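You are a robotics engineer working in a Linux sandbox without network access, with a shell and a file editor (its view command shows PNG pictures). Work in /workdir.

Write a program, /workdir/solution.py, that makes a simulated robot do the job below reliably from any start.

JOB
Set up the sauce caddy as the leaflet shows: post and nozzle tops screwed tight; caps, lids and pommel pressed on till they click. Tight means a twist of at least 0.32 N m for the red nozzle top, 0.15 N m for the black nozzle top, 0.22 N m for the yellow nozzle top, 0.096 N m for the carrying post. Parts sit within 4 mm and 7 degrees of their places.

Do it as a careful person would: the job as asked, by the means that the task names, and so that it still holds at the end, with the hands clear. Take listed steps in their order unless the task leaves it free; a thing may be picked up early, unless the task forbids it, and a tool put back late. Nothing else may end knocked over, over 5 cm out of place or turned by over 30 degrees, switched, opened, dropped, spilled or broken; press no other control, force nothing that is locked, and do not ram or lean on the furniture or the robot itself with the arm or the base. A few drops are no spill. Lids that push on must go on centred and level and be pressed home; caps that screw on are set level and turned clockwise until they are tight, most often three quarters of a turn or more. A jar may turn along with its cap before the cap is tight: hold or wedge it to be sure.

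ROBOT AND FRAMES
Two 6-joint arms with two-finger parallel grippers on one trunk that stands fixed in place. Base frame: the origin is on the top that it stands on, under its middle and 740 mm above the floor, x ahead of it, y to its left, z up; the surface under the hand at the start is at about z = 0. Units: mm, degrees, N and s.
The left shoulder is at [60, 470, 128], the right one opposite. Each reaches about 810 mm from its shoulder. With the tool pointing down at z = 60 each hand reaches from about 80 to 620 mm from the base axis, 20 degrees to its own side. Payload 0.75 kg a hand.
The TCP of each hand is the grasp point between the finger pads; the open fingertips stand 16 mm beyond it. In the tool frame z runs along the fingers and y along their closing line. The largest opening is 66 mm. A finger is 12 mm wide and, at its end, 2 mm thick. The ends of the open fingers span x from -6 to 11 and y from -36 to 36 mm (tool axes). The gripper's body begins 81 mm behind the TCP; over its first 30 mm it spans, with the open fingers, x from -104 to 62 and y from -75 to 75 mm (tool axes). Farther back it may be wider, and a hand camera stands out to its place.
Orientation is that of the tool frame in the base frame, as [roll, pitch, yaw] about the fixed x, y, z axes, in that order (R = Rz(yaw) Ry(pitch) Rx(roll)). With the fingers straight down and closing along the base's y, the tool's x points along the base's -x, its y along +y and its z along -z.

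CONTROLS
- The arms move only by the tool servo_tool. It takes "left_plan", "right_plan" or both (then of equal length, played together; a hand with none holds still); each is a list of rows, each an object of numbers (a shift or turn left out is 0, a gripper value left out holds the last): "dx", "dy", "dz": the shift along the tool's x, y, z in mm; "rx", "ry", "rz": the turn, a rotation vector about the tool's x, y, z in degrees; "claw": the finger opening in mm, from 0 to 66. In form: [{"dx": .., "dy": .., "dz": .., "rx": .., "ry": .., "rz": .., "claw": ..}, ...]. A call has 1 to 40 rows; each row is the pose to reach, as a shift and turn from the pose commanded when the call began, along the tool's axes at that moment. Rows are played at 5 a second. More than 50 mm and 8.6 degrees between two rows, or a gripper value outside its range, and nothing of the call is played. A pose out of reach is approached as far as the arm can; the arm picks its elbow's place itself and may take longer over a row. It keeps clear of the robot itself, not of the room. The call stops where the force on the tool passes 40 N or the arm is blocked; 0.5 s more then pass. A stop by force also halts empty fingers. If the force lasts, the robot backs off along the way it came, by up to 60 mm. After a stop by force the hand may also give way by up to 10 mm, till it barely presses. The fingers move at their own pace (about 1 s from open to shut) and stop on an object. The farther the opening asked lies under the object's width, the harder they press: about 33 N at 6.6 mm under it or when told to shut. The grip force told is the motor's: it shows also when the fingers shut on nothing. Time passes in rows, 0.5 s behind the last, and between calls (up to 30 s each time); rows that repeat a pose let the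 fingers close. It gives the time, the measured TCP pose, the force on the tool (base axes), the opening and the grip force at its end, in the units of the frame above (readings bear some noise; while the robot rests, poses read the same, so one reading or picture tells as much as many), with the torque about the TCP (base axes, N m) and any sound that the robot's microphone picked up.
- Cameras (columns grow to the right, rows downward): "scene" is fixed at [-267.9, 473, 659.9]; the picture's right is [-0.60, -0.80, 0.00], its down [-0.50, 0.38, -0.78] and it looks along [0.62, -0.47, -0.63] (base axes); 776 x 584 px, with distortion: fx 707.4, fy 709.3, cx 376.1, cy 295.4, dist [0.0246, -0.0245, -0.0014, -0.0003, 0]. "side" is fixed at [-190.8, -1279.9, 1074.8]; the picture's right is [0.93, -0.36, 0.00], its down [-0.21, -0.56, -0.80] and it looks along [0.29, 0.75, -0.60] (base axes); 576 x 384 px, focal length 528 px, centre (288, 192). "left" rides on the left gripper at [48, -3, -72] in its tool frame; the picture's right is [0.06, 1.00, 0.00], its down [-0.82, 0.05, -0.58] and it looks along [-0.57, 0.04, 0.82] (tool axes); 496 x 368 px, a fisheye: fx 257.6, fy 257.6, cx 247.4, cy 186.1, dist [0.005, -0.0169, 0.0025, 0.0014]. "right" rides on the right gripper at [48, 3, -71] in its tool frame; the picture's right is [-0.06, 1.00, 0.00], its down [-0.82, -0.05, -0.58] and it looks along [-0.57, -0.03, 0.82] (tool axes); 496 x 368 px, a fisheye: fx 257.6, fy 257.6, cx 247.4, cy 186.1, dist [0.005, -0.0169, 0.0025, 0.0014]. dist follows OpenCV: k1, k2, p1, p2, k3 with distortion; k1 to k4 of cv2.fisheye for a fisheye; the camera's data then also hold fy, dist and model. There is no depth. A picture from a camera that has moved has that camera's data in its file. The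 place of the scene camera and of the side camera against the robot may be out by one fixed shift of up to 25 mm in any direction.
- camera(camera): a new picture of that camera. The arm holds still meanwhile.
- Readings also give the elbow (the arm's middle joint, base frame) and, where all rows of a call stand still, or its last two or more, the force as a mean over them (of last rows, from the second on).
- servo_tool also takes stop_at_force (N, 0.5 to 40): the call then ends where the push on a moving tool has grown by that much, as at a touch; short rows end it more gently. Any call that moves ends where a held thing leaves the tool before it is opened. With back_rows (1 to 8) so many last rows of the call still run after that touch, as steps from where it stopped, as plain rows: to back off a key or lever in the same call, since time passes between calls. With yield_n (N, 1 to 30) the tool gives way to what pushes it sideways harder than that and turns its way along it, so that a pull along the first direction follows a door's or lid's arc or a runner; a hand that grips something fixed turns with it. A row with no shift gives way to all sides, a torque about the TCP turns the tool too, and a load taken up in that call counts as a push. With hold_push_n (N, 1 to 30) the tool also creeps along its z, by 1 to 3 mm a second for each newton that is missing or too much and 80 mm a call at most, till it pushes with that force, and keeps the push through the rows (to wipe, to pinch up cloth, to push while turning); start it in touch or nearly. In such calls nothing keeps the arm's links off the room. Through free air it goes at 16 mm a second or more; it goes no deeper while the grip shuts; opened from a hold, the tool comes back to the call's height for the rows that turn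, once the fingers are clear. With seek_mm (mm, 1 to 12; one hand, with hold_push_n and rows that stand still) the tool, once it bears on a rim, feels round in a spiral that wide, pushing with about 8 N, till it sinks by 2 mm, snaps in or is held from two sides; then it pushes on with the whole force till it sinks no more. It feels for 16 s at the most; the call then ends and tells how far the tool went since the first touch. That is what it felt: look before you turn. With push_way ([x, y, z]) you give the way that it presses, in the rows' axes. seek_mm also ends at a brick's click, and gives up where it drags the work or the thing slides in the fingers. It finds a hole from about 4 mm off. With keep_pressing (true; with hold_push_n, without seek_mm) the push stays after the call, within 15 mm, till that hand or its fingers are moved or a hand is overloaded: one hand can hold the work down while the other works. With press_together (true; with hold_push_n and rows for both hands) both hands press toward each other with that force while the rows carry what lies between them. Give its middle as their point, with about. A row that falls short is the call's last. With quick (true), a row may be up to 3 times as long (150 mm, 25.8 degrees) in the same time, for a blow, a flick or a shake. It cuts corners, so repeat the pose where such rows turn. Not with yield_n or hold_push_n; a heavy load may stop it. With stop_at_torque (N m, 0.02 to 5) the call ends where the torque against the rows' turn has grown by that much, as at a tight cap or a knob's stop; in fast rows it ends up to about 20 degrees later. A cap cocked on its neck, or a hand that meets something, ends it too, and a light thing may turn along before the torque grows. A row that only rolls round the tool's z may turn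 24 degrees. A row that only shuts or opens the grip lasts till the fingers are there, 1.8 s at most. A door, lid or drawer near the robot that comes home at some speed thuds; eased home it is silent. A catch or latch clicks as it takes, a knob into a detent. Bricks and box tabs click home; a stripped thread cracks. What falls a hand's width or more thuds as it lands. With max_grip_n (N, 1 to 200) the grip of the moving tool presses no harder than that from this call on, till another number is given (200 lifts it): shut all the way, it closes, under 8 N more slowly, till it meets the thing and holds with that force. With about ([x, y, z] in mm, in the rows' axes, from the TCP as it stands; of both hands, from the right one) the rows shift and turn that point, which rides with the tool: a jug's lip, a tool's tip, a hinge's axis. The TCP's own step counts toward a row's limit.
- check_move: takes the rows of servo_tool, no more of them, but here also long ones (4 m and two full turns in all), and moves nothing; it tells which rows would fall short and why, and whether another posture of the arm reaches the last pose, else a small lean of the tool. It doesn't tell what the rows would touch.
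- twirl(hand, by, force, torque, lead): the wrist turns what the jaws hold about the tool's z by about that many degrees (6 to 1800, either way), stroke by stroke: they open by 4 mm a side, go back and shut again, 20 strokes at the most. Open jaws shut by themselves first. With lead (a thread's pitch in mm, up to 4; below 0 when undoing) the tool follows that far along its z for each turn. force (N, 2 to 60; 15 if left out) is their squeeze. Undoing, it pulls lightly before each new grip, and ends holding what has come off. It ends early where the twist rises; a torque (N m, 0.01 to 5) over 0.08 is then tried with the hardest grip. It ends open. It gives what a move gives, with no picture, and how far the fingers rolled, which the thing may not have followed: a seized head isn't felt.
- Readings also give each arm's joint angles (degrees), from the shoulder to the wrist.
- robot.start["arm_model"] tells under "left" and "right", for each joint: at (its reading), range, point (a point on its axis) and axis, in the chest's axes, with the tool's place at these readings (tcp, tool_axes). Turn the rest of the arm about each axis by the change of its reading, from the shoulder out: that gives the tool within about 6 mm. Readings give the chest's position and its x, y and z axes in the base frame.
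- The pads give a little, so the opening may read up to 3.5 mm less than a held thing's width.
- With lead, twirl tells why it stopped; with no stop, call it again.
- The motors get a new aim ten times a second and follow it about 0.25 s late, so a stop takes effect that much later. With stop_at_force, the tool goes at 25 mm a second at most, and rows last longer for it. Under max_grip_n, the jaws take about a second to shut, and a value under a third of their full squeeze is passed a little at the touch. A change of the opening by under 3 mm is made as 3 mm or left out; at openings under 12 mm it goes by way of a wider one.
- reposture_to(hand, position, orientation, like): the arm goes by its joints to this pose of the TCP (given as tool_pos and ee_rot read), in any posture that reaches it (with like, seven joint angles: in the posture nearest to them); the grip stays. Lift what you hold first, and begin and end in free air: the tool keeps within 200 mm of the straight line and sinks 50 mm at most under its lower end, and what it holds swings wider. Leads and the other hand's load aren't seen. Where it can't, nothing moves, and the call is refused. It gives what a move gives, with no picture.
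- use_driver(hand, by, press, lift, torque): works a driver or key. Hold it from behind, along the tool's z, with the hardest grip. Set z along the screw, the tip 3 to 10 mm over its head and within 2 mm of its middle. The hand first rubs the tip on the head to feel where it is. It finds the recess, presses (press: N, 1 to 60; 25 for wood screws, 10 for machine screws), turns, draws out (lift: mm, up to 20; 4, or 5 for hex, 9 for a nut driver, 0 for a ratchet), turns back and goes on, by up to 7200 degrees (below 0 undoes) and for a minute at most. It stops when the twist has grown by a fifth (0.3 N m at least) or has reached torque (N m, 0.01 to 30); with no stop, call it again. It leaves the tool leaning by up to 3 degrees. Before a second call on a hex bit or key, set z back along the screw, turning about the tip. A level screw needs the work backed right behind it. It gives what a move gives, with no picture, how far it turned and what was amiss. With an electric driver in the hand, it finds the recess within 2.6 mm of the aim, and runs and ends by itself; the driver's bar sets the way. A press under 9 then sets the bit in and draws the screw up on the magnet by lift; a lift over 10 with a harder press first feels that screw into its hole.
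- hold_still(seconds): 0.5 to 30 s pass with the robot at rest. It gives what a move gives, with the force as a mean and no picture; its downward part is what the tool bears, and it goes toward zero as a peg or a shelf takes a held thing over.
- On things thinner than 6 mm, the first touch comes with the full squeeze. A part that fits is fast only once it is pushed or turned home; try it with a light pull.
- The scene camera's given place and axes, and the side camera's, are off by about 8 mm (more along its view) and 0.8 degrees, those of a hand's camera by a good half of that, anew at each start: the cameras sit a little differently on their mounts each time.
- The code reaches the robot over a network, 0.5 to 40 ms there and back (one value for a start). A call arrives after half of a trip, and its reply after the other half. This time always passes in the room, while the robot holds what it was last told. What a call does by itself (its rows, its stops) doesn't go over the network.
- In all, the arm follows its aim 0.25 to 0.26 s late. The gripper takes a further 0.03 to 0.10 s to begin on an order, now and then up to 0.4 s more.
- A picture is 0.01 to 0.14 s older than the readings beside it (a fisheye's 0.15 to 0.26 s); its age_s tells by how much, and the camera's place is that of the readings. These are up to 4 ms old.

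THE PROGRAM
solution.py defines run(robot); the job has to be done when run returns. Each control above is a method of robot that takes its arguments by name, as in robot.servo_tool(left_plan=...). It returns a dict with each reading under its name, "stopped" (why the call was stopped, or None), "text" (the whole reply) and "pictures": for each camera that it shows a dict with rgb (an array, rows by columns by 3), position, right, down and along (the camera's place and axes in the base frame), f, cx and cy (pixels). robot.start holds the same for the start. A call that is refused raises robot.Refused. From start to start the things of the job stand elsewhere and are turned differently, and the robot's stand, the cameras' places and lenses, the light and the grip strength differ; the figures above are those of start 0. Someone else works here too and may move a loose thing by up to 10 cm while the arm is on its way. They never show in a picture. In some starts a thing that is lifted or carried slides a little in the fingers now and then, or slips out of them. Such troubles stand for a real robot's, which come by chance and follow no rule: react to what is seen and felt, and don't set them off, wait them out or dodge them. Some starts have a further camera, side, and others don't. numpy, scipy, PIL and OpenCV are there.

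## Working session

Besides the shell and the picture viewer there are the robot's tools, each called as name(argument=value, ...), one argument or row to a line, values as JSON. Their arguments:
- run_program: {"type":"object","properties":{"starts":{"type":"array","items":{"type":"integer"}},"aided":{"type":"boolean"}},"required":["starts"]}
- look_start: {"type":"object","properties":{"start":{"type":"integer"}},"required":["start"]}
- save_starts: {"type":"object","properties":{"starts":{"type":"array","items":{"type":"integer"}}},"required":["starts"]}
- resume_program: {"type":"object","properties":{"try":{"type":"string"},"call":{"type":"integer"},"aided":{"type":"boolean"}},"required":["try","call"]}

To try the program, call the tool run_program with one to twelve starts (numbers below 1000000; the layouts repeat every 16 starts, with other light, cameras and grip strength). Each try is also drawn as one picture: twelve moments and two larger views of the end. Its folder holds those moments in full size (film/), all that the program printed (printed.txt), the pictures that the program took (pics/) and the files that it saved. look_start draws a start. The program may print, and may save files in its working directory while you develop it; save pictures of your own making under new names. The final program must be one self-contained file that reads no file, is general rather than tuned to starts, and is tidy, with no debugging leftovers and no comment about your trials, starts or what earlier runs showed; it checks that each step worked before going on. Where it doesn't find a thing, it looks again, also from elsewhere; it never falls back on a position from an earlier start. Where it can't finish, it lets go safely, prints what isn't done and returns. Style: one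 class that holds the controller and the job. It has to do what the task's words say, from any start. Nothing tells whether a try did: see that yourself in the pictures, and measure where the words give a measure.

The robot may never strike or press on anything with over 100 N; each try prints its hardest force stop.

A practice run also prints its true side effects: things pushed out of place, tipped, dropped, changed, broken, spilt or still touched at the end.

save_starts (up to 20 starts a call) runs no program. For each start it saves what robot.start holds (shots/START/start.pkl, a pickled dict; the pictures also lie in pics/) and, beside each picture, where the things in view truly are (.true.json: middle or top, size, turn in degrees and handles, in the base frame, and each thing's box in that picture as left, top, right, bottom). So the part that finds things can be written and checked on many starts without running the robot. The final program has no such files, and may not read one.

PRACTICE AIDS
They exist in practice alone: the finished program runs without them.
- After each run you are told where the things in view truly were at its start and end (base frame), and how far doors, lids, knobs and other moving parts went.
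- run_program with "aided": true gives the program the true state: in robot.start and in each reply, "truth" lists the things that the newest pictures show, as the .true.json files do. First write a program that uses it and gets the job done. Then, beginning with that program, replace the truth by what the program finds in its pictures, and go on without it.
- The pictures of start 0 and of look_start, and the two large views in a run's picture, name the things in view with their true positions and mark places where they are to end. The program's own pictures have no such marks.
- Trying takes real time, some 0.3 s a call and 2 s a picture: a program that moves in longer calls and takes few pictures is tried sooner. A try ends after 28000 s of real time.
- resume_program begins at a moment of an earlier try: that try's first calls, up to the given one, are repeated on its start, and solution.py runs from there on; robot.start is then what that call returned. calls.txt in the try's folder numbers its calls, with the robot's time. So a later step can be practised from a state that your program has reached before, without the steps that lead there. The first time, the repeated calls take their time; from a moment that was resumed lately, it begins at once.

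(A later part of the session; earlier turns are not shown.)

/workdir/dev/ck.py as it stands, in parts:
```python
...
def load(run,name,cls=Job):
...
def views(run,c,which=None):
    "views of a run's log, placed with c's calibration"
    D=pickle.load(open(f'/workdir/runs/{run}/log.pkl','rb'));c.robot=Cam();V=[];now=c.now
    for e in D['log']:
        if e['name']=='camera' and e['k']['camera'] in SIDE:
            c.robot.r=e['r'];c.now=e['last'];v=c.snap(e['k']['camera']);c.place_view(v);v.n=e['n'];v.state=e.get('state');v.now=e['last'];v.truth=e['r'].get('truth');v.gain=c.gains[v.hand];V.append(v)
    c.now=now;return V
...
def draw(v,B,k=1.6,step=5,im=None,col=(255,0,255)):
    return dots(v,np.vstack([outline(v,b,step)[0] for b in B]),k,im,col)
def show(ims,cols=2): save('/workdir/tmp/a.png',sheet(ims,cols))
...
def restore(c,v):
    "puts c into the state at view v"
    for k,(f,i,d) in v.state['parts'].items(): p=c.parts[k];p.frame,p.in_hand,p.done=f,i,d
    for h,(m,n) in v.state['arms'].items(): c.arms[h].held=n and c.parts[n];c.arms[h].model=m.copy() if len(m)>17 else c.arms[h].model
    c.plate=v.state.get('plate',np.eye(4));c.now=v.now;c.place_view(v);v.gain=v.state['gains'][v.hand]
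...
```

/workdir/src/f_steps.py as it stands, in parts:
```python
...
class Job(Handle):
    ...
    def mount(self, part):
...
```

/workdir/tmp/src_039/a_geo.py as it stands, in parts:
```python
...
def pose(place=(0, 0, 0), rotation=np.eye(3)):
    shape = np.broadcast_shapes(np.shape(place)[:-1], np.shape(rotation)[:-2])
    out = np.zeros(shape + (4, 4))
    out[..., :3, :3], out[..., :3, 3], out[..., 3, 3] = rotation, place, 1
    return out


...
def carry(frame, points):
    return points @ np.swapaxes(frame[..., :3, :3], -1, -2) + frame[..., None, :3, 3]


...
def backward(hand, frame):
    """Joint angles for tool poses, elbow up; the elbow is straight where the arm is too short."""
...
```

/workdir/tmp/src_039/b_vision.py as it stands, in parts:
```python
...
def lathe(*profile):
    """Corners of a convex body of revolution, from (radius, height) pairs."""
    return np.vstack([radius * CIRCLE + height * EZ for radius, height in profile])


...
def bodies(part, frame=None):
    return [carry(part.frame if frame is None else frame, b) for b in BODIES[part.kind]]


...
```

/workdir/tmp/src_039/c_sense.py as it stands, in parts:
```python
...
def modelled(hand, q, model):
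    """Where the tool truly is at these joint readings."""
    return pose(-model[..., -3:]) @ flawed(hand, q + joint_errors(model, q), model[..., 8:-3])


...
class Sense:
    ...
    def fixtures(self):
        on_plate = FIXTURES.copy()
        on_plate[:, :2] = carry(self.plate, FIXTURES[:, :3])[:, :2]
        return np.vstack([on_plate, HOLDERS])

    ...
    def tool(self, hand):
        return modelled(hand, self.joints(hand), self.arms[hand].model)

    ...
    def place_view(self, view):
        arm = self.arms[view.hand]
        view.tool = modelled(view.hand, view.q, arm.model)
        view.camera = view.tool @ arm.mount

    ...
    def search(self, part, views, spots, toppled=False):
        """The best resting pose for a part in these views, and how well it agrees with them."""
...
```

```bash
cd /workdir; cat runs/041_start32/out.txt | cut -c1-330
```

```text
   entered [0. 0. 0.] [ 0.4  0.4 15.4] [ 0.6 -0.4 11.4]
   entered [-0.4 -0.4  0. ] [-0.6 -0.3 18.6] [ 0.1 -2.3 11. ]
   entered [ 0.8 -0.8  0. ] [ 0.9 -0.8 17.7] [ 0.8 -1.  10.9]
   entered [-0.8  0.8  0. ] [-2.7  0.9 15.8] [ 1.  -0.5 11.2]
   entered [-0.4  1.2  0. ] [-0.5  1.4 16.4] [ 0.6 -0.9 11.1]
   entered [-0.8 -0.8  0. ] [-0.4 -0.4 17.9] [ 0.7 -1.8 11.1]
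   entered [1.2 0.8 0. ] [ 1.8  0.4 18.3] [-0.1  0.4  5.2]
   down [ 0.1 -0.2  5.1]
0 0 right toward post -0.4 -1.9 dz -0.6 -3.0 model clearance 2.2 [('red squee', [327.0, 63.0, 72.0], -153.0, 0), ('black squ', [326.0, -16.0, 72.0], 51.0, 0), ('yellow sq', [325.0, -97.0, 72.0], -17.0, 0), ('black noz', [326.0, -16.0, 144.0], -57.0, 0)]
0 0 right toward post 0.1 -0.6 dz 0.1 0.6 model clearance 0.4 [('red squee', [327.0, 63.0, 72.0], -153.0, 0), ('black squ', [326.0, -16.0, 72.0], 51.0, 0), ('yellow sq', [325.0, -97.0, 72.0], -17.0, 0), ('black noz', [326.0, -16.0, 144.0], -57.0, 0)]
2 0 right toward post 1.7 1.2 dz 0.4 1.6 model clearance -1.6 [('red squee', [327.0, 63.0, 72.0], -153.0, 0), ('black squ', [326.0, -16.0, 72.0], 51.0, 0), ('yellow sq', [325.0, -97.0, 72.0], -17.0, 0), ('black noz', [326.0, -16.0, 144.0], -57.0, 0)]
2 0 right toward post 1.8 -0.5 dz -0.4 -0.9 model clearance -0.3 [('red squee', [326.0, 61.0, 72.0], -153.0, 0), ('black squ', [326.0, -17.0, 72.0], 55.0, 0), ('yellow sq', [325.0, -98.0, 72.0], -17.0, 0), ('black noz', [326.0, -17.0, 144.0], -53.0, 0)]
2 -4 right toward post 2.3 2.0 dz -3.2 -2.7 model clearance -2.5 [('red squee', [326.0, 61.0, 72.0], -153.0, 0), ('black squ', [326.0, -17.0, 72.0], 55.0, 0), ('yellow sq', [325.0, -98.0, 72.0], -17.0, 0), ('black noz', [326.0, -17.0, 144.0], -53.0, 0)]
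2 -4 right toward post 2.4 0.5 dz -3.9 -0.2 model clearance -1.4 [('red squee', [325.0, 60.0, 72.0], -153.0, 0), ('black squ', [325.0, -18.0, 72.0], 56.0, 0), ('yellow sq', [324.0, -100.0, 72.0], -17.0, 0), ('black noz', [325.0, -18.0, 144.0], -52.0, 0)]
4 -4 right toward post 3.5 3.0 dz -3.5 -4.1 model clearance -3.0 [('red squee', [325.0, 60.0, 72.0], -153.0, 0), ('black squ', [325.0, -18.0, 72.0], 56.0, 0), ('yellow sq', [324.0, -100.0, 72.0], -17.0, 0), ('black noz', [325.0, -18.0, 144.0], -52.0, 0)]
4 -4 right toward post 4.4 2.7 dz -3.6 -1.6 model clearance -3.6 [('red squee', [324.0, 57.0, 72.0], -152.0, 0), ('black squ', [324.0, -21.0, 72.0], 58.0, 0), ('yellow sq', [324.0, -102.0, 72.0], -16.0, 0), ('black noz', [324.0, -21.0, 144.0], -49.0, 0)]
5.5 -4 right toward post 6.0 6.4 dz -4.3 -5.9 model clearance -6.1 [('red squee', [324.0, 57.0, 72.0], -152.0, 0), ('black squ', [324.0, -21.0, 72.0], 58.0, 0), ('yellow sq', [324.0, -102.0, 72.0], -16.0, 0), ('black noz', [324.0, -21.0, 144.0], -49.0, 0)]
5.5 -4 right toward post 5.5 3.8 dz -3.7 -2.5 model clearance -4.0 [('red squee', [324.0, 57.0, 72.0], -152.0, 0), ('black squ', [324.0, -21.0, 72.0], 58.0, 0), ('yellow sq', [324.0, -102.0, 72.0], -16.0, 0), ('black noz', [324.0, -21.0, 144.0], -49.0, 0)]
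MARK end call 405 t=606.2
```

```bash
cd /workdir; sed -n 192,240p runs/039_start20/out.txt | cut -c1-150; echo; sed -n 138,222p runs/039_start27/out.txt | grep -v "refit\|take\|MARK" | cut -c1-150; echo; sed -n 218,236p runs/039_start19/out.txt | cut -c1-150
```

```text
>mount red nozzle [394] t=620.5
  >take red nozzle {cost=2.37 hand=left grip=<[ 0.3 -0.4 18.5] z[ -0.    0.  -57.3]> gap=62.00 goal=<[ 52.8 117.4 117.7] z[-0.   0.  57.3]>} [394] t=6
    refit red nozzle -> True 0.94 <[104.1 264.4   9.3] z[-0.   0.  57.3]> [396]
    refit red nozzle -> True 0.95 <[104.5 264.3   7.6] z[-0.   0.  57.3]> [398]
  take red nozzle -> True  [401]
  check_hold left -> 0.95 <[ 1.  -0.  15.5] z[  0.6  -0.  -57.3]> [403]
  sight red bottle -> 0.47 <[ 52.8 117.7  15.7] z[-0.  -0.  57.3]> [403]
   entered [0. 0. 0.] [ 0.5 -0.7 16.1] [ 0.2 -0.3 11.3]
   entered [-0.4  0.4  0. ] [-0.1  0.2 16.8] [ 0.4 -0.4 11.3]
   entered [-0.8  0.4  0. ] [-1.2  0.7 17.4] [ 0.5 -1.7 11.2]
  check_hold left -> 0.99 <[ 1.2 -0.  15.2] z[  0.6  -0.  -57.3]> [426]
  sight red bottle -> 0.57 <[ 52.8 117.8  15.7] z[-0.  -0.  57.3]> [426]
   entered [0.8 0.8 0. ] [ 0.4  1.  18. ] [ 1.3 -0.3 11.7]
   entered [-0.8 -1.2  0. ] [-0.8 -1.5 16.6] [ 0.5 -1.5 11.3]
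   entered [1.6 0.  0. ] [ 1.5 -0.2 17.6] [ 0.1 -1.  11.6]
  check_hold left -> 0.99 <[ 1.2 -0.  15.2] z[  0.6  -0.  -57.3]> [447]
  sight red bottle -> 0.45 <[ 52.8 117.8  15.7] z[-0.  -0.  57.3]> [447]
   entered [-1.6 -0.4  0. ] [-2.2 -0.7 16.2] [ 0.8 -1.2 11.5]
   entered [ 0.8 -1.6  0. ] [ 0.7 -2.2 16.3] [ 0.1 -0.6 11.7]
   entered [0.8 1.6 0. ] [ 1.1  2.  16.7] [ 0.6 -2.8 11.5]
  check_hold left -> 0.99 <[ 1.2 -0.  15.2] z[  0.6  -0.  -57.3]> [466]
  sight red bottle -> 0.71 <[ 52.8 117.8  15.7] z[-0.  -0.  57.3]> [466]
   entered [-0.4 -0.4  0. ] [ 0.1 -0.5 17.4] [ 0.5 -1.7 11.3]
   entered [-0.8  1.6  0. ] [ 0.1  1.  18.2] [-0.5 -2.4 11.3]
   entered [-1.2  2.   0. ] [-1.1  1.5 18.6] [ 0.5 -2.6 11.4]
  check_hold left -> 0.99 <[ 1.2 -0.  15.2] z[  0.6  -0.  -57.3]> [486]
  sight red bottle -> 0.51 <[ 52.7 117.8  15.7] z[-0.  -0.  57.3]> [486]
   entered [2.4 0.4 0. ] [ 3.   0.8 17. ] [ 1.7 -1.3 11.6]
   entered [ 2.  -1.2  0. ] [ 1.7 -1.2 16.2] [ 0.1 -0.9 11.4]
   entered [-1.6 -0.4  0. ] [-1.1 -0.2 16.6] [ 0.4 -1.4 11.5]
!mount red nozzle Trouble('the red nozzle does not go in') [501]
red nozzle: the red nozzle does not go in
>recover red nozzle [501] t=721.2
MARK trouble501 call 501 t=721.2
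      check_hold left -> 0.97 <[ 1.1  0.  15.2] z[  0.6  -0.  -57.3]> [504]
      refit red nozzle -> True 0.94 <[112.1 295.5   9.6] z[-0.   0.  57.3]> [508]
    set_down left -> None  [508]
  put_aside left -> None  [508]
  find red nozzle -> None <[112.  295.2   8.9] z[-0.   0.  57.3]> [510]
recover red nozzle -> None  [510]
>mount red nozzle [510] t=731.3
  >take red nozzle {cost=2.05 hand=left grip=<[-0.2 -0.4 18.5] z[ -0.    0.  -57.3]> gap=62.00 goal=<[ 52.9 117.3 117.7] z[-0.   0.  57.3]>} [510] t=7
    refit red nozzle -> True 0.89 <[112.4 295.5   9.2] z[ 0.   0.  57.3]> [512]
    refit red nozzle -> True 0.93 <[112.6 295.7   8. ] z[ 0.   0.  57.3]> [515]
  take red nozzle -> True  [518]
  check_hold left -> 0.95 <[ 2.2 -0.1 15.6] z[  0.   -0.  -57.3]> [520]
  sight red bottle -> 0.74 <[ 52.3 112.2  15.7] z[-0.  -0.  57.3]> [520]
   entered [0. 0. 0.] [ 0.  -0.1 15.3] [0.1 1.2 4.7]
   down [-0.2  0.5  4.9]

  check_hold left -> 0.97 <[-2.3 -0.  18.4] z[ 12.   0. -56.]> [267]
  sight yellow bottle -> 0.73 <[ 49.9 -40.   15.6] z[ 0.  -0.  57.3]> [267]
   entered [0. 0. 0.] [ 0.1 -0.2 15.9] [ 0.3 -0.3 11.8]
   entered [-0.4  0.4  0. ] [ 0.1  0.8 18. ] [ 2.9 -2.1 11.7]
   entered [-0.8 -0.4  0. ] [-1.2 -0.2 17.4] [ 2.2 -1.4 12. ]
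  check_hold left -> 0.96 <[-2.4  0.  18.2] z[ 12.   0. -56.]> [289]
  sight yellow bottle -> 0.72 <[ 49.8 -40.   15.6] z[ 0.  -0.  57.3]> [289]
   entered [ 0.8 -0.8  0. ] [ 0.9 -0.3 15.6] [ 1.1  0.3 11.7]
   entered [ 0.  -1.6  0. ] [-0.3 -1.  16.7] [ 2.9 -1.8 11.8]
   entered [-0.8  1.2  0. ] [-0.9  1.8 16.4] [ 2.3 -0.9 11.9]
  check_hold left -> 0.96 <[-2.4  0.  18.2] z[ 12.1   0.  -56. ]> [309]
  sight yellow bottle -> 0.75 <[ 49.8 -39.6  15.6] z[ 0.  -0.  57.3]> [309]
   entered [1.2 1.2 0. ] [ 1.2  0.6 19.2] [ 2.1 -1.1 11.5]
   entered [ 1.2 -1.6  0. ] [ 2.2 -2.5 17.2] [ 2.  -0.7 11.8]
   entered [ 0. -2.  0.] [ 1.6 -2.6 16.8] [ 0.9  0.9 12. ]
  check_hold left -> 0.96 <[-2.4  0.  18.1] z[ 12.1   0.  -56. ]> [334]
  sight yellow bottle -> 0.75 <[ 49.9 -39.5  15.6] z[ 0.  -0.  57.3]> [334]
   entered [-1.6  0.4  0. ] [-2.  -0.  15.3] [ 2.1 -0.8 12.2]
   entered [-0.4 -2.   0. ] [ 0.3 -0.8 16.2] [ 2.9 -0.8 12. ]
   entered [0.8 2.  0. ] [ 1.1  2.2 17.9] [ 1.6 -1.1 10.6]
  check_hold left -> 0.91 <[-2.5  0.1 17.9] z[ 12.1   0.  -56. ]> [353]
  sight yellow bottle -> 0.75 <[ 50.5 -39.5  15.6] z[ 0.  -0.  57.3]> [353]
   entered [-0.8 -2.   0. ] [-0.3 -1.7 15.4] [ 2.2 -0.9 12. ]
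   entered [ 2.4 -0.4  0. ] [ 3.   0.1 17.9] [ 2.1 -1.5 11.4]
   entered [-1.2  1.2  0. ] [-1.6  1.4 18.1] [ 2.4 -0.6 12.3]
!mount yellow nozzle Trouble('the yellow nozzle does not go in') [371]
yellow nozzle: the yellow nozzle does not go in
>recover yellow nozzle [371] t=518.1
      check_hold left -> 0.84 <[-2.8  0.  18.2] z[ 12.1   0.  -56. ]> [374]
    set_down left -> None  [378]
  put_aside left -> None  [378]
  find yellow nozzle -> None <[ -2.1 255.8   9. ] z[ 0.  -0.  57.3]> [380]
recover yellow nozzle -> None  [380]
>mount yellow nozzle [380] t=529.6
  check_hold left -> 0.97 <[-1.8 -0.  16.6] z[ 12.1   0.  -56. ]> [391]
  sight yellow bottle -> 0.72 <[ 49.8 -39.7  15.6] z[ 0.  -0.  57.3]> [391]
   entered [0. 0. 0.] [ 0.2  0.2 14.7] [ 1.2 -0.9 11.6]
   entered [-0.4 -0.4  0. ] [-0.1  0.1 17.2] [ 0.8 -1.1 11.8]
   entered [ 0.  -1.2  0. ] [ 0.3 -1.5 16.9] [ 0.9 -0.4 11.5]
  check_hold left -> 0.97 <[-1.8  0.  16.5] z[ 12.1   0.  -56. ]> [414]
  sight yellow bottle -> 0.75 <[ 50.1 -39.7  15.6] z[ 0.  -0.  57.3]> [414]
   entered [-1.2  0.   0. ] [-1.4 -0.6 17.8] [ 1.  -1.6 11.7]
   entered [1.2 0.4 0. ] [ 1.6  1.  15.5] [ 2.2 -0.5 11.5]
   entered [-0.8  1.2  0. ] [-1.3  1.  17.3] [ 1.5 -1.4 11.6]
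  check_hold left -> 0.96 <[-1.7  0.  16.5] z[ 12.1   0.  -56. ]> [432]
  sight yellow bottle -> 0.77 <[ 50.4 -39.8  15.6] z[ 0.  -0.  57.3]> [432]
   entered [ 1.2 -0.8  0. ] [ 1.7 -1.  17.6] [ 2.1 -1.  11.8]
   entered [0.  1.6 0. ] [ 0.2  1.7 16.5] [ 1.4 -2.1 12. ]
   entered [-0.8 -1.2  0. ] [-0.6 -1.  17.2] [ 0.4 -1.6 12. ]
  check_hold left -> 0.91 <[-1.8  0.1 16.4] z[ 12.1   0.  -56. ]> [451]
  sight yellow bottle -> 0.70 <[ 50.  -39.4  15.6] z[ 0.  -0.  57.3]> [451]
   entered [1.2 0.  0. ] [ 1.7 -0.4 15.9] [ 0.7  0.  11.7]
   entered [-2.   0.4  0. ] [-1.7  0.2 16.7] [ 1.2  0.  12. ]
   entered [-0.8 -2.4  0. ] [-0.9 -2.9 19. ] [ 0.5 -1.9 12. ]
  check_hold left -> 0.97 <[-1.7  0.  16.5] z[ 12.1   0.  -56. ]> [465]
  sight yellow bottle -> 0.72 <[ 50.  -39.7  15.6] z[ 0.  -0.  57.3]> [465]
   entered [-0.4  2.   0. ] [-0.9  2.  15.9] [ 1.  -0.6  8.6]
   entered [0.8 0.8 0. ] [ 2.1 -0.1 17.6] [ 0.5 -0.6 11.7]
   entered [0.4 0.8 0. ] [ 0.7  0.8 17. ] [ 1.2 -0.8 11.7]
!mount yellow nozzle Trouble('the yellow nozzle does not go in') [484]
yellow nozzle: the yellow nozzle does not go in
>recover yellow nozzle [484] t=628.6
      check_hold left -> 0.88 <[-1.8  0.1 16.6] z[ 12.1   0.  -56. ]> [487]
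    set_down left -> None  [491]
  put_aside left -> None  [491]
  find yellow nozzle -> None <[-134.2  -89.7   -0.1] z[ 0.   0.  57.3]> [493]
recover yellow nozzle -> None  [493]
>mount yellow nozzle [493] t=639.8
  check_hold right -> 0.96 <[ 0.2 -0.1 20.1] z[ 11.7  -0.  -56.1]> [506]

>mount yellow cap [540] t=775.9
  inspect yellow cap -> None <[-151.   141.3   -0.3] z[ 0.  -0.  57.3]> [540]
  >take yellow cap {cost=4.28 hand=right grip=<[ 0.4 -0.2 21. ] z[  0.   -0.  -57.3]> gap=36.00 goal=<[ 47.2 -44.  147. ] z[-0.  -0.  57.3]>} [540] t=
    refit yellow cap -> True 0.91 <[-151.4  141.4   -0.2] z[-0.   0.  57.3]> [543]
    refit yellow cap -> True 0.76 <[-150.4  140.4   -0.4] z[-0.   0.  57.3]> [546]
  take yellow cap -> True  [549]
  check_hold right -> 0.97 <[ 2.3 -0.1 22.3] z[ -0.   -0.  -57.3]> [551]
  sight yellow nozzle -> 0.30 <[ 46.8 -46.6 117. ] z[ 0.   0.  57.3]> [551]
!mount yellow cap Trouble('the yellow nozzle is not in its place') [551]
yellow cap: the yellow nozzle is not in its place
>recover yellow cap [551] t=792.5
MARK trouble551 call 551 t=792.5
      check_hold right -> 0.97 <[ 2.3 -0.1 22.4] z[ -0.    0.  -57.3]> [554]
      refit yellow cap -> True 0.91 <[-135.   -51.3   -0.3] z[-0.   0.  57.3]> [558]
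    set_down right -> None  [558]
  put_aside right -> None  [558]
  find yellow cap -> None <[-136.   -51.6   -0. ] z[-0.   0.  57.3]> [560]
recover yellow cap -> None  [560]
>mount yellow cap [560] t=803.5
```

```bash
cd /workdir/dev; cat t36.py; python t36.py $(cd ../runs; ls -d 039_start*) | cut -c1-200
```

```text
import sys,re,collections
T=collections.defaultdict(list)
for run in sys.argv[1:]:
    cur=None
    for l in open(f'/workdir/runs/{run}/out.txt'):
        m=re.match(r'>mount ([a-z ]+) \[',l)
        if m: cur=m.group(1);T[cur].append([run.split('start')[1],0])
        if l.startswith('   entered'): T[cur][-1][1]+=1
for k,v in T.items(): print(f'{k:14}',' '.join(f'{s}:{n}' for s,n in v if n))
post           17:2 18:1 19:1 20:1 21:1 24:1 26:1 27:4 29:4 30:3 31:1 32:1
yellow bottle  17:1 18:1 19:1 20:1 21:1 24:1 26:1 27:2 29:1 30:1 31:1 32:1
black bottle   17:1 18:1 19:1 20:2 21:1 24:1 26:1 27:1 29:1 30:1 31:1 32:2
red bottle     17:1 18:1 19:1 20:1 21:1 24:2 26:1 27:1 29:1 30:1 31:1 32:1
yellow nozzle  17:3 18:1 19:1 20:1 21:1 24:1 26:1 27:15 27:15 27:1 29:1 30:6 31:2 32:1
black nozzle   17:1 18:1 19:1 20:2 21:1 24:1 26:1 27:4 29:1 30:7 31:1 32:2
red nozzle     17:1 18:1 19:10 20:15 20:1 21:2 24:8 26:1 27:6 29:1 30:1 31:1 32:6 32:6 32:15 32:15 32:2
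yellow cap     17:1 18:1 19:1 20:1 21:1 24:1 26:1 27:1 29:1 30:1 31:1 32:7
black cap      17:1 18:1 19:1 20:1 21:1 24:1 26:1 27:1 29:1 30:1 31:1
red cap        17:1 18:1 19:1 20:1 21:1 24:1 26:1 27:2 29:1 30:1 31:1 32:1
green pot      17:1 18:1 19:1 20:1 21:1 24:1 26:1 27:1 29:1 30:1 31:1 32:15 32:1
orange pot     17:1 18:1 19:1 20:1 21:1 24:1 26:1 27:1 29:1 30:1 31:1 32:1
blue pot       17:2 18:1 19:1 20:1 21:1 24:1 26:1 27:1 29:1 30:1 31:7 32:1
green lid      17:4 18:1 19:2 20:1 21:1 24:1 26:1 27:1 29:1 30:4 31:2 32:1
orange lid     17:1 18:1 19:1 20:1 21:3 24:2 26:1 27:1 29:1 30:3 31:1 32:5
blue lid       17:1 18:1 19:4 20:7 21:2 24:1 26:2 27:1 29:2 30:1 31:3 32:1
first spoon    17:1 18:1 19:1 20:1 21:1 24:1 26:1 27:1 29:1 30:1 31:1 32:1
second spoon   17:1 18:2 19:1 20:1 21:1 24:1 26:1 27:2 29:1 30:1 31:2 32:1
third spoon    17:2 18:1 19:1 20:1 21:1 24:1 26:1 27:1 29:2 30:1 31:2 32:1
pommel         17:2 18:1 19:3 20:2 21:2 24:1 26:1 27:1 29:4 31:1 32:1
```

```bash
cd /workdir/dev; sed -n 222,228p ../runs/039_start27/out.txt | cut -c1-150; cat > t61.py <<'E'
"at each size_up look of nozzle/cap/lid: error of held estimate and of carrier estimate vs truth; plate error"
from ck import *
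NM={'bottle':'squeeze bottle','nozzle':'nozzle top','cap':'tip cap','pot':'relish pot','lid':'pot lid'}
kinds=sys.argv[1].split(',')
for run in sys.argv[2:]:
    D=pickle.load(open(f'/workdir/runs/{run}/log.pkl','rb'));S=np.array([*STUD[int(run.split('start')[1])%16][:2],0])
    C=[e for e in D['log'] if e['name']=='camera'];c=load(run,'end');txt=open(f'/workdir/runs/{run}/out.txt').read()
    import re
    for m in re.finditer(r'check_hold (\w+) -> ([\d.]+) .*\[(\d+)\]\n  sight ([a-z ]+) -> ([\d.-]+) <\[([^\]]*)\]',txt):
        n=int(m.group(3));i=[k for k,e in enumerate(C) if e['n']==n][0];e=C[i];h=m.group(1);name=e['state']['arms'][h][1]
        if name.split()[-1] not in kinds: continue
        T={t['name']:np.array(t['centre'])-S for t in e['r']['truth']}
        tn=lambda s:s.split()[0]+' '+NM[s.split()[1]]
        if tn(name) not in T or tn(m.group(4)) not in T: continue
        inh=np.array(re.search(r'check_hold \w+ -> [\d.]+ <\[([^\]]*)\] z\[([^\]]*)\]> \[%d\]'%n,txt).groups(),object)
        p,z=[np.array(s.split(),float) for s in inh]
        r=e['last'];q=backward(h,pose(r[h+'_tool_pos'],Rotation.from_euler('xyz',r[h+'_ee_rot'],degrees=True).as_matrix()))
        M=modelled(h,q,C[min(i+1,len(C)-1)]['state']['arms'][h][0])
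        est=carry(M,(p+z/57.3*HEIGHT[name.split()[-1]]/2)[None])[0];car=np.array(m.group(6).split(),float)
        a,b=(est-T[tn(name)])[:2],(car-T[tn(m.group(4))])[:2]
        print(run[-2:],n,h[0],name,'held err',a,'carrier err',b,m.group(5),'aim err',b-a,'j3 %.0f'%q[2])
E
python t61.py nozzle $(cd ../runs; ls -d 039_start*) | cut -c1-150
```

```text
  check_hold right -> 0.96 <[ 0.2 -0.1 20.1] z[ 11.7  -0.  -56.1]> [506]
  sight yellow bottle -> 0.74 <[ 51.  -39.6  15.6] z[ 0.  -0.  57.3]> [506]
   entered [0. 0. 0.] [ 0.3 -0.2 16.5] [-0.4  0.5  6.2]
   down [-0.7  0.9  4.4]
  reach_round yellow nozzle -> right  [515]
   [535 servo_tool] stopped in row 14 (right hand): the torque grew by the amount asked; the commanded pose is now the measured one
   cant 12.5 [-1.7 -1.1  6.9] [-0.5 -0.9  0. ]
17 263 l yellow nozzle held err [ 0.7 -0.4] carrier err [ 0.  -0.9] 0.75 aim err [-0.7 -0.5] j3 68
17 326 l black nozzle held err [0.3 0.2] carrier err [ 0.3 -0.1] 0.88 aim err [ 0.  -0.3] j3 51
17 391 l red nozzle held err [0.5 0.1] carrier err [ 0.  -0.5] 0.76 aim err [-0.5 -0.6] j3 49
18 278 r yellow nozzle held err [-0.7 -0.7] carrier err [-0.1 -1.2] 0.76 aim err [ 0.6 -0.5] j3 123
18 335 l black nozzle held err [ 0.9 -0.8] carrier err [-1.   0.8] 0.72 aim err [-1.9  1.6] j3 62
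18 399 l red nozzle held err [-0.1 -0. ] carrier err [0.4 0.2] 0.68 aim err [0.5 0.2] j3 65
19 302 r yellow nozzle held err [-0.4  0. ] carrier err [ 0.  -0.5] 0.74 aim err [ 0.4 -0.5] j3 48
19 368 l black nozzle held err [1.1 0.8] carrier err [0.1 0.2] 0.75 aim err [-1.  -0.6] j3 67
19 433 l red nozzle held err [ 0.  -0.2] carrier err [-0.2  4.7] 0.58 aim err [-0.2  4.9] j3 79
19 450 l red nozzle held err [ 0.3 -0.4] carrier err [-1.3  4.7] 0.67 aim err [-1.6  5.1] j3 78
19 474 l red nozzle held err [ 0.6 -0.2] carrier err [-1.1  1.3] 0.68 aim err [-1.7  1.5] j3 79
19 490 l red nozzle held err [ 0.5 -0.3] carrier err [-1.1  1.4] 0.71 aim err [-1.6  1.7] j3 77
20 278 l yellow nozzle held err [0.9 1.5] carrier err [-0.3  0.2] 0.70 aim err [-1.2 -1.3] j3 71
20 339 l black nozzle held err [-0.5  1.4] carrier err [-0.1 -0.2] 0.76 aim err [ 0.4 -1.6] j3 62
20 403 l red nozzle held err [-0.6  0.8] carrier err [0.8 5.7] 0.47 aim err [1.4 4.9] j3 61
20 426 l red nozzle held err [-0.7  1.7] carrier err [0.8 5.8] 0.57 aim err [1.5 4.1] j3 61
20 447 l red nozzle held err [-1.   1.1] carrier err [0.8 5.8] 0.45 aim err [1.8 4.7] j3 60
20 466 l red nozzle held err [-0.7  1.8] carrier err [0.8 5.8] 0.71 aim err [1.5 4. ] j3 60
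20 486 l red nozzle held err [-0.9  1.8] carrier err [0.7 5.8] 0.51 aim err [1.6 4. ] j3 61
20 520 l red nozzle held err [-0.3  2. ] carrier err [0.3 0.2] 0.74 aim err [ 0.6 -1.8] j3 79
21 237 r yellow nozzle held err [-0.6  0.8] carrier err [0.1 0.8] 0.69 aim err [ 0.7 -0. ] j3 74
21 292 l black nozzle held err [-1.4 -0.2] carrier err [-0.1  0. ] 0.73 aim err [1.3 0.2] j3 61
21 352 l red nozzle held err [-0.9  0.2] carrier err [-0.3  0. ] 0.73 aim err [ 0.6 -0.2] j3 53
24 309 r yellow nozzle held err [-0.2 -0.1] carrier err [0.  0.5] 0.65 aim err [0.2 0.6] j3 74
24 362 l black nozzle held err [1.  0.9] carrier err [0.8 0. ] 0.74 aim err [-0.2 -0.9] j3 90
24 423 l red nozzle held err [ 0.5 -0.1] carrier err [0.2 0.2] 0.70 aim err [-0.3  0.3] j3 57
24 438 l red nozzle held err [-0.7 -0.1] carrier err [0.1 0. ] 0.71 aim err [0.8 0.1] j3 55
24 453 l red nozzle held err [0.2 0.1] carrier err [0.2 0.1] 0.71 aim err [ 0. -0.] j3 55
26 265 r yellow nozzle held err [0.  0.4] carrier err [0.4 0.3] 0.73 aim err [ 0.4 -0.1] j3 50
26 320 l black nozzle held err [1.  1.1] carrier err [-0.4  1. ] 0.77 aim err [-1.4 -0.1] j3 59
26 393 l red nozzle held err [ 0.  -0.7] carrier err [0.1 0.5] 0.77 aim err [0.1 1.2] j3 75
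27 267 l yellow nozzle held err [0.7 2.9] carrier err [-0.1  0. ] 0.73 aim err [-0.8 -2.9] j3 54
27 289 l yellow nozzle held err [-0.4  3.2] carrier err [-0.2  0. ] 0.72 aim err [ 0.2 -3.2] j3 53
27 309 l yellow nozzle held err [0.2 3.5] carrier err [-0.2  0.4] 0.75 aim err [-0.4 -3.1] j3 54
27 334 l yellow nozzle held err [-0.2  3.7] carrier err [-0.1  0.5] 0.75 aim err [ 0.1 -3.2] j3 55
27 353 l yellow nozzle held err [-0.6  3.5] carrier err [0.5 0.5] 0.75 aim err [ 1.1 -3. ] j3 54
27 391 l yellow nozzle held err [-0.3  3.3] carrier err [-0.2  0.3] 0.72 aim err [ 0.1 -3. ] j3 51
27 414 l yellow nozzle held err [-0.2  3.2] carrier err [0.1 0.3] 0.75 aim err [ 0.3 -2.9] j3 50
27 432 l yellow nozzle held err [-0.2  3.5] carrier err [0.4 0.2] 0.77 aim err [ 0.6 -3.3] j3 51
27 451 l yellow nozzle held err [-0.2  3.2] carrier err [0.  0.6] 0.70 aim err [ 0.2 -2.6] j3 77
27 465 l yellow nozzle held err [0.1 3.3] carrier err [0.  0.3] 0.72 aim err [-0.1 -3. ] j3 51
27 506 r yellow nozzle held err [0.  1.7] carrier err [1.  0.4] 0.74 aim err [ 1.  -1.3] j3 52
27 564 l black nozzle held err [-0.   0.3] carrier err [-0.7  2.3] 0.48 aim err [-0.7  2. ] j3 69
27 579 l black nozzle held err [-0.   0.6] carrier err [-0.4 -0.4] 0.60 aim err [-0.4 -1. ] j3 69
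27 640 l red nozzle held err [-1.5  2.6] carrier err [-0.3  0. ] 0.74 aim err [ 1.2 -2.6] j3 102
27 659 l red nozzle held err [-1.2  2.2] carrier err [0.  0.7] 0.74 aim err [ 1.2 -1.5] j3 101
29 284 r yellow nozzle held err [-0.2 -0.4] carrier err [-0.8  0.3] 0.77 aim err [-0.6  0.7] j3 77
29 345 l black nozzle held err [ 0.6 -0.8] carrier err [-0.4  0.7] 0.68 aim err [-1.   1.5] j3 61
29 410 l red nozzle held err [-0.1  0.3] carrier err [0.1 0.3] 0.72 aim err [0.2 0. ] j3 55
30 342 l yellow nozzle held err [0.3 2.7] carrier err [0.5 0.7] 0.74 aim err [ 0.2 -2. ] j3 80
30 358 l yellow nozzle held err [0.5 3.2] carrier err [-0.5  2.2] 0.78 aim err [-1. -1.] j3 81
30 431 l black nozzle held err [0.1 0.1] carrier err [-2.   3.2] 0.54 aim err [-2.1  3.1] j3 71
30 449 l black nozzle held err [0.5 0.7] carrier err [-1.3  3.7] 0.61 aim err [-1.8  3. ] j3 71
30 463 l black nozzle held err [1. 1.] carrier err [0.  1.1] 0.63 aim err [-1.   0.1] j3 72
30 527 l red nozzle held err [0.5 1.4] carrier err [0.6 0.7] 0.69 aim err [ 0.1 -0.7] j3 56
31 273 l yellow nozzle held err [ 0.6 -1.9] carrier err [ 0.9 -0.1] 0.71 aim err [0.3 1.8] j3 74
31 338 l black nozzle held err [0.5 0.5] carrier err [1.  0.2] 0.71 aim err [ 0.5 -0.3] j3 73
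31 396 l red nozzle held err [ 1.2 -0.9] carrier err [0.4 0.4] 0.71 aim err [-0.8  1.3] j3 93
32 264 r yellow nozzle held err [-0.7  0.4] carrier err [-0.1  0.1] 0.72 aim err [ 0.6 -0.3] j3 73
32 316 l black nozzle held err [0.3 1.9] carrier err [-1.  -0.1] 0.77 aim err [-1.3 -2. ] j3 65
32 461 l red nozzle held err [2.2 1.1] carrier err [ 0.6 11.7] 0.31 aim err [-1.6 10.6] j3 75
32 475 l red nozzle held err [2.8 0.4] carrier err [ 0.1 11.8] 0.30 aim err [-2.7 11.4] j3 75
32 493 l red nozzle held err [2.6 0.3] carrier err [ 0.3 11.8] 0.30 aim err [-2.3 11.5] j3 76
32 511 l red nozzle held err [2.9 0.7] carrier err [ 0.4 11.7] 0.32 aim err [-2.5 11. ] j3 75
32 529 l red nozzle held err [3.2 0.9] carrier err [ 0.2 11.7] 0.32 aim err [-3.  10.8] j3 71
32 544 l red nozzle held err [2.3 0.2] carrier err [ 0.3 11.7] 0.30 aim err [-2.  11.5] j3 76
32 562 l red nozzle held err [1.6 1.8] carrier err [ 0.2 10.5] 0.36 aim err [-1.4  8.7] j3 83
32 581 l red nozzle held err [1.7 1.7] carrier err [ 0.3 10.5] 0.39 aim err [-1.4  8.8] j3 83
32 596 l red nozzle held err [1.6 2.1] carrier err [0.2 9.4] 0.42 aim err [-1.4  7.3] j3 82
32 615 l red nozzle held err [1.6 1.8] carrier err [ 0.2 10.3] 0.40 aim err [-1.4  8.5] j3 83
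32 634 l red nozzle held err [1.9 2.3] carrier err [ 0.1 10.3] 0.52 aim err [-1.8  8. ] j3 83
32 670 l red nozzle held err [-0.3 -0.1] carrier err [ 0.3 10.4] 0.26 aim err [ 0.6 10.5] j3 74
32 688 l red nozzle held err [0.2 0.1] carrier err [-0.2  9.8] 0.31 aim err [-0.4  9.7] j3 87
32 707 l red nozzle held err [-0.2 -0.5] carrier err [-1.1  9.7] 0.39 aim err [-0.9 10.2] j3 87
32 725 l red nozzle held err [0.3 0.5] carrier err [-1.   9.7] 0.43 aim err [-1.3  9.2] j3 87
32 740 l red nozzle held err [ 0.4 -0.2] carrier err [-1.1  9.7] 0.43 aim err [-1.5  9.9] j3 87
32 756 l red nozzle held err [-0.1  0.4] carrier err [-1.1  9.7] 0.50 aim err [-1.   9.3] j3 87
32 793 l red nozzle held err [-0.8  1.2] carrier err [-0.8 10.5] 0.18 aim err [0.  9.3] j3 60
32 1367 l red nozzle held err [-0.5  1.2] carrier err [ 0.2 -0.4] 0.74 aim err [ 0.7 -1.6] j3 56
```

```bash
cd /workdir/dev; cat > t62.py <<'E'
"overlay: estimate (magenta) and truth (green) for held and bottles"
from ck import *
NM={'bottle':'squeeze bottle','nozzle':'nozzle top','cap':'tip cap','pot':'relish pot','lid':'pot lid'}
ims=[]
for a in sys.argv[1:]:
    run,n=a.split(':');n=int(n);c=load(run,'end');V=views(run,c);i=[k for k,v in enumerate(V) if v.n==n][0];v,w=V[i],V[i+1]
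    S=np.array([*STUD[int(run.split('start')[1])%16][:2],0]);restore(c,v)
    c.arms[v.hand].model=w.state['arms'][v.hand][0];c.place_view(v);c.plate=w.state['plate']
    B=[TRAY,carry(c.plate,PLATE)]+[lathe((r,top-.01),(r,top))+[x,y,0] for x,y,r,top in c.fixtures()]
    im=draw(v,B,2,7);T={t['name']:np.array(t['centre'])-S for t in v.truth};G=[]
    for p in c.parts.values():
        k=p.name.split()[0]+' '+NM.get(p.kind,'')
        if k in T: G+=bodies(p,pose(T[k]-HEIGHT[p.kind]/2*EZ))
    if c.parts['post'].done: G+=bodies(c.parts['post'])
    ims.append(draw(v,G,2,5,im,(0,255,0)));print(a,v.tool.round(2),c.arms[v.hand].mount[:3,3],len(c.arms[v.hand].sights))
show(ims,2)
E
python t62.py 039_start27:267 039_start20:403
```

```text
039_start27:267 [[  0.8  -0.5   0.2  -0. ]
 [ -0.5  -0.9  -0.1 -65.2]
 [  0.2  -0.   -1.  186.8]
 [  0.    0.    0.    1. ]] [ 46.2  -7.1 -72.7] 81
039_start20:403 [[ -0.2   1.    0.    2.5]
 [  1.    0.2   0.   92.5]
 [  0.    0.   -1.  186. ]
 [  0.    0.    0.    1. ]] [ 43.1  -8.2 -68.9] 116
```

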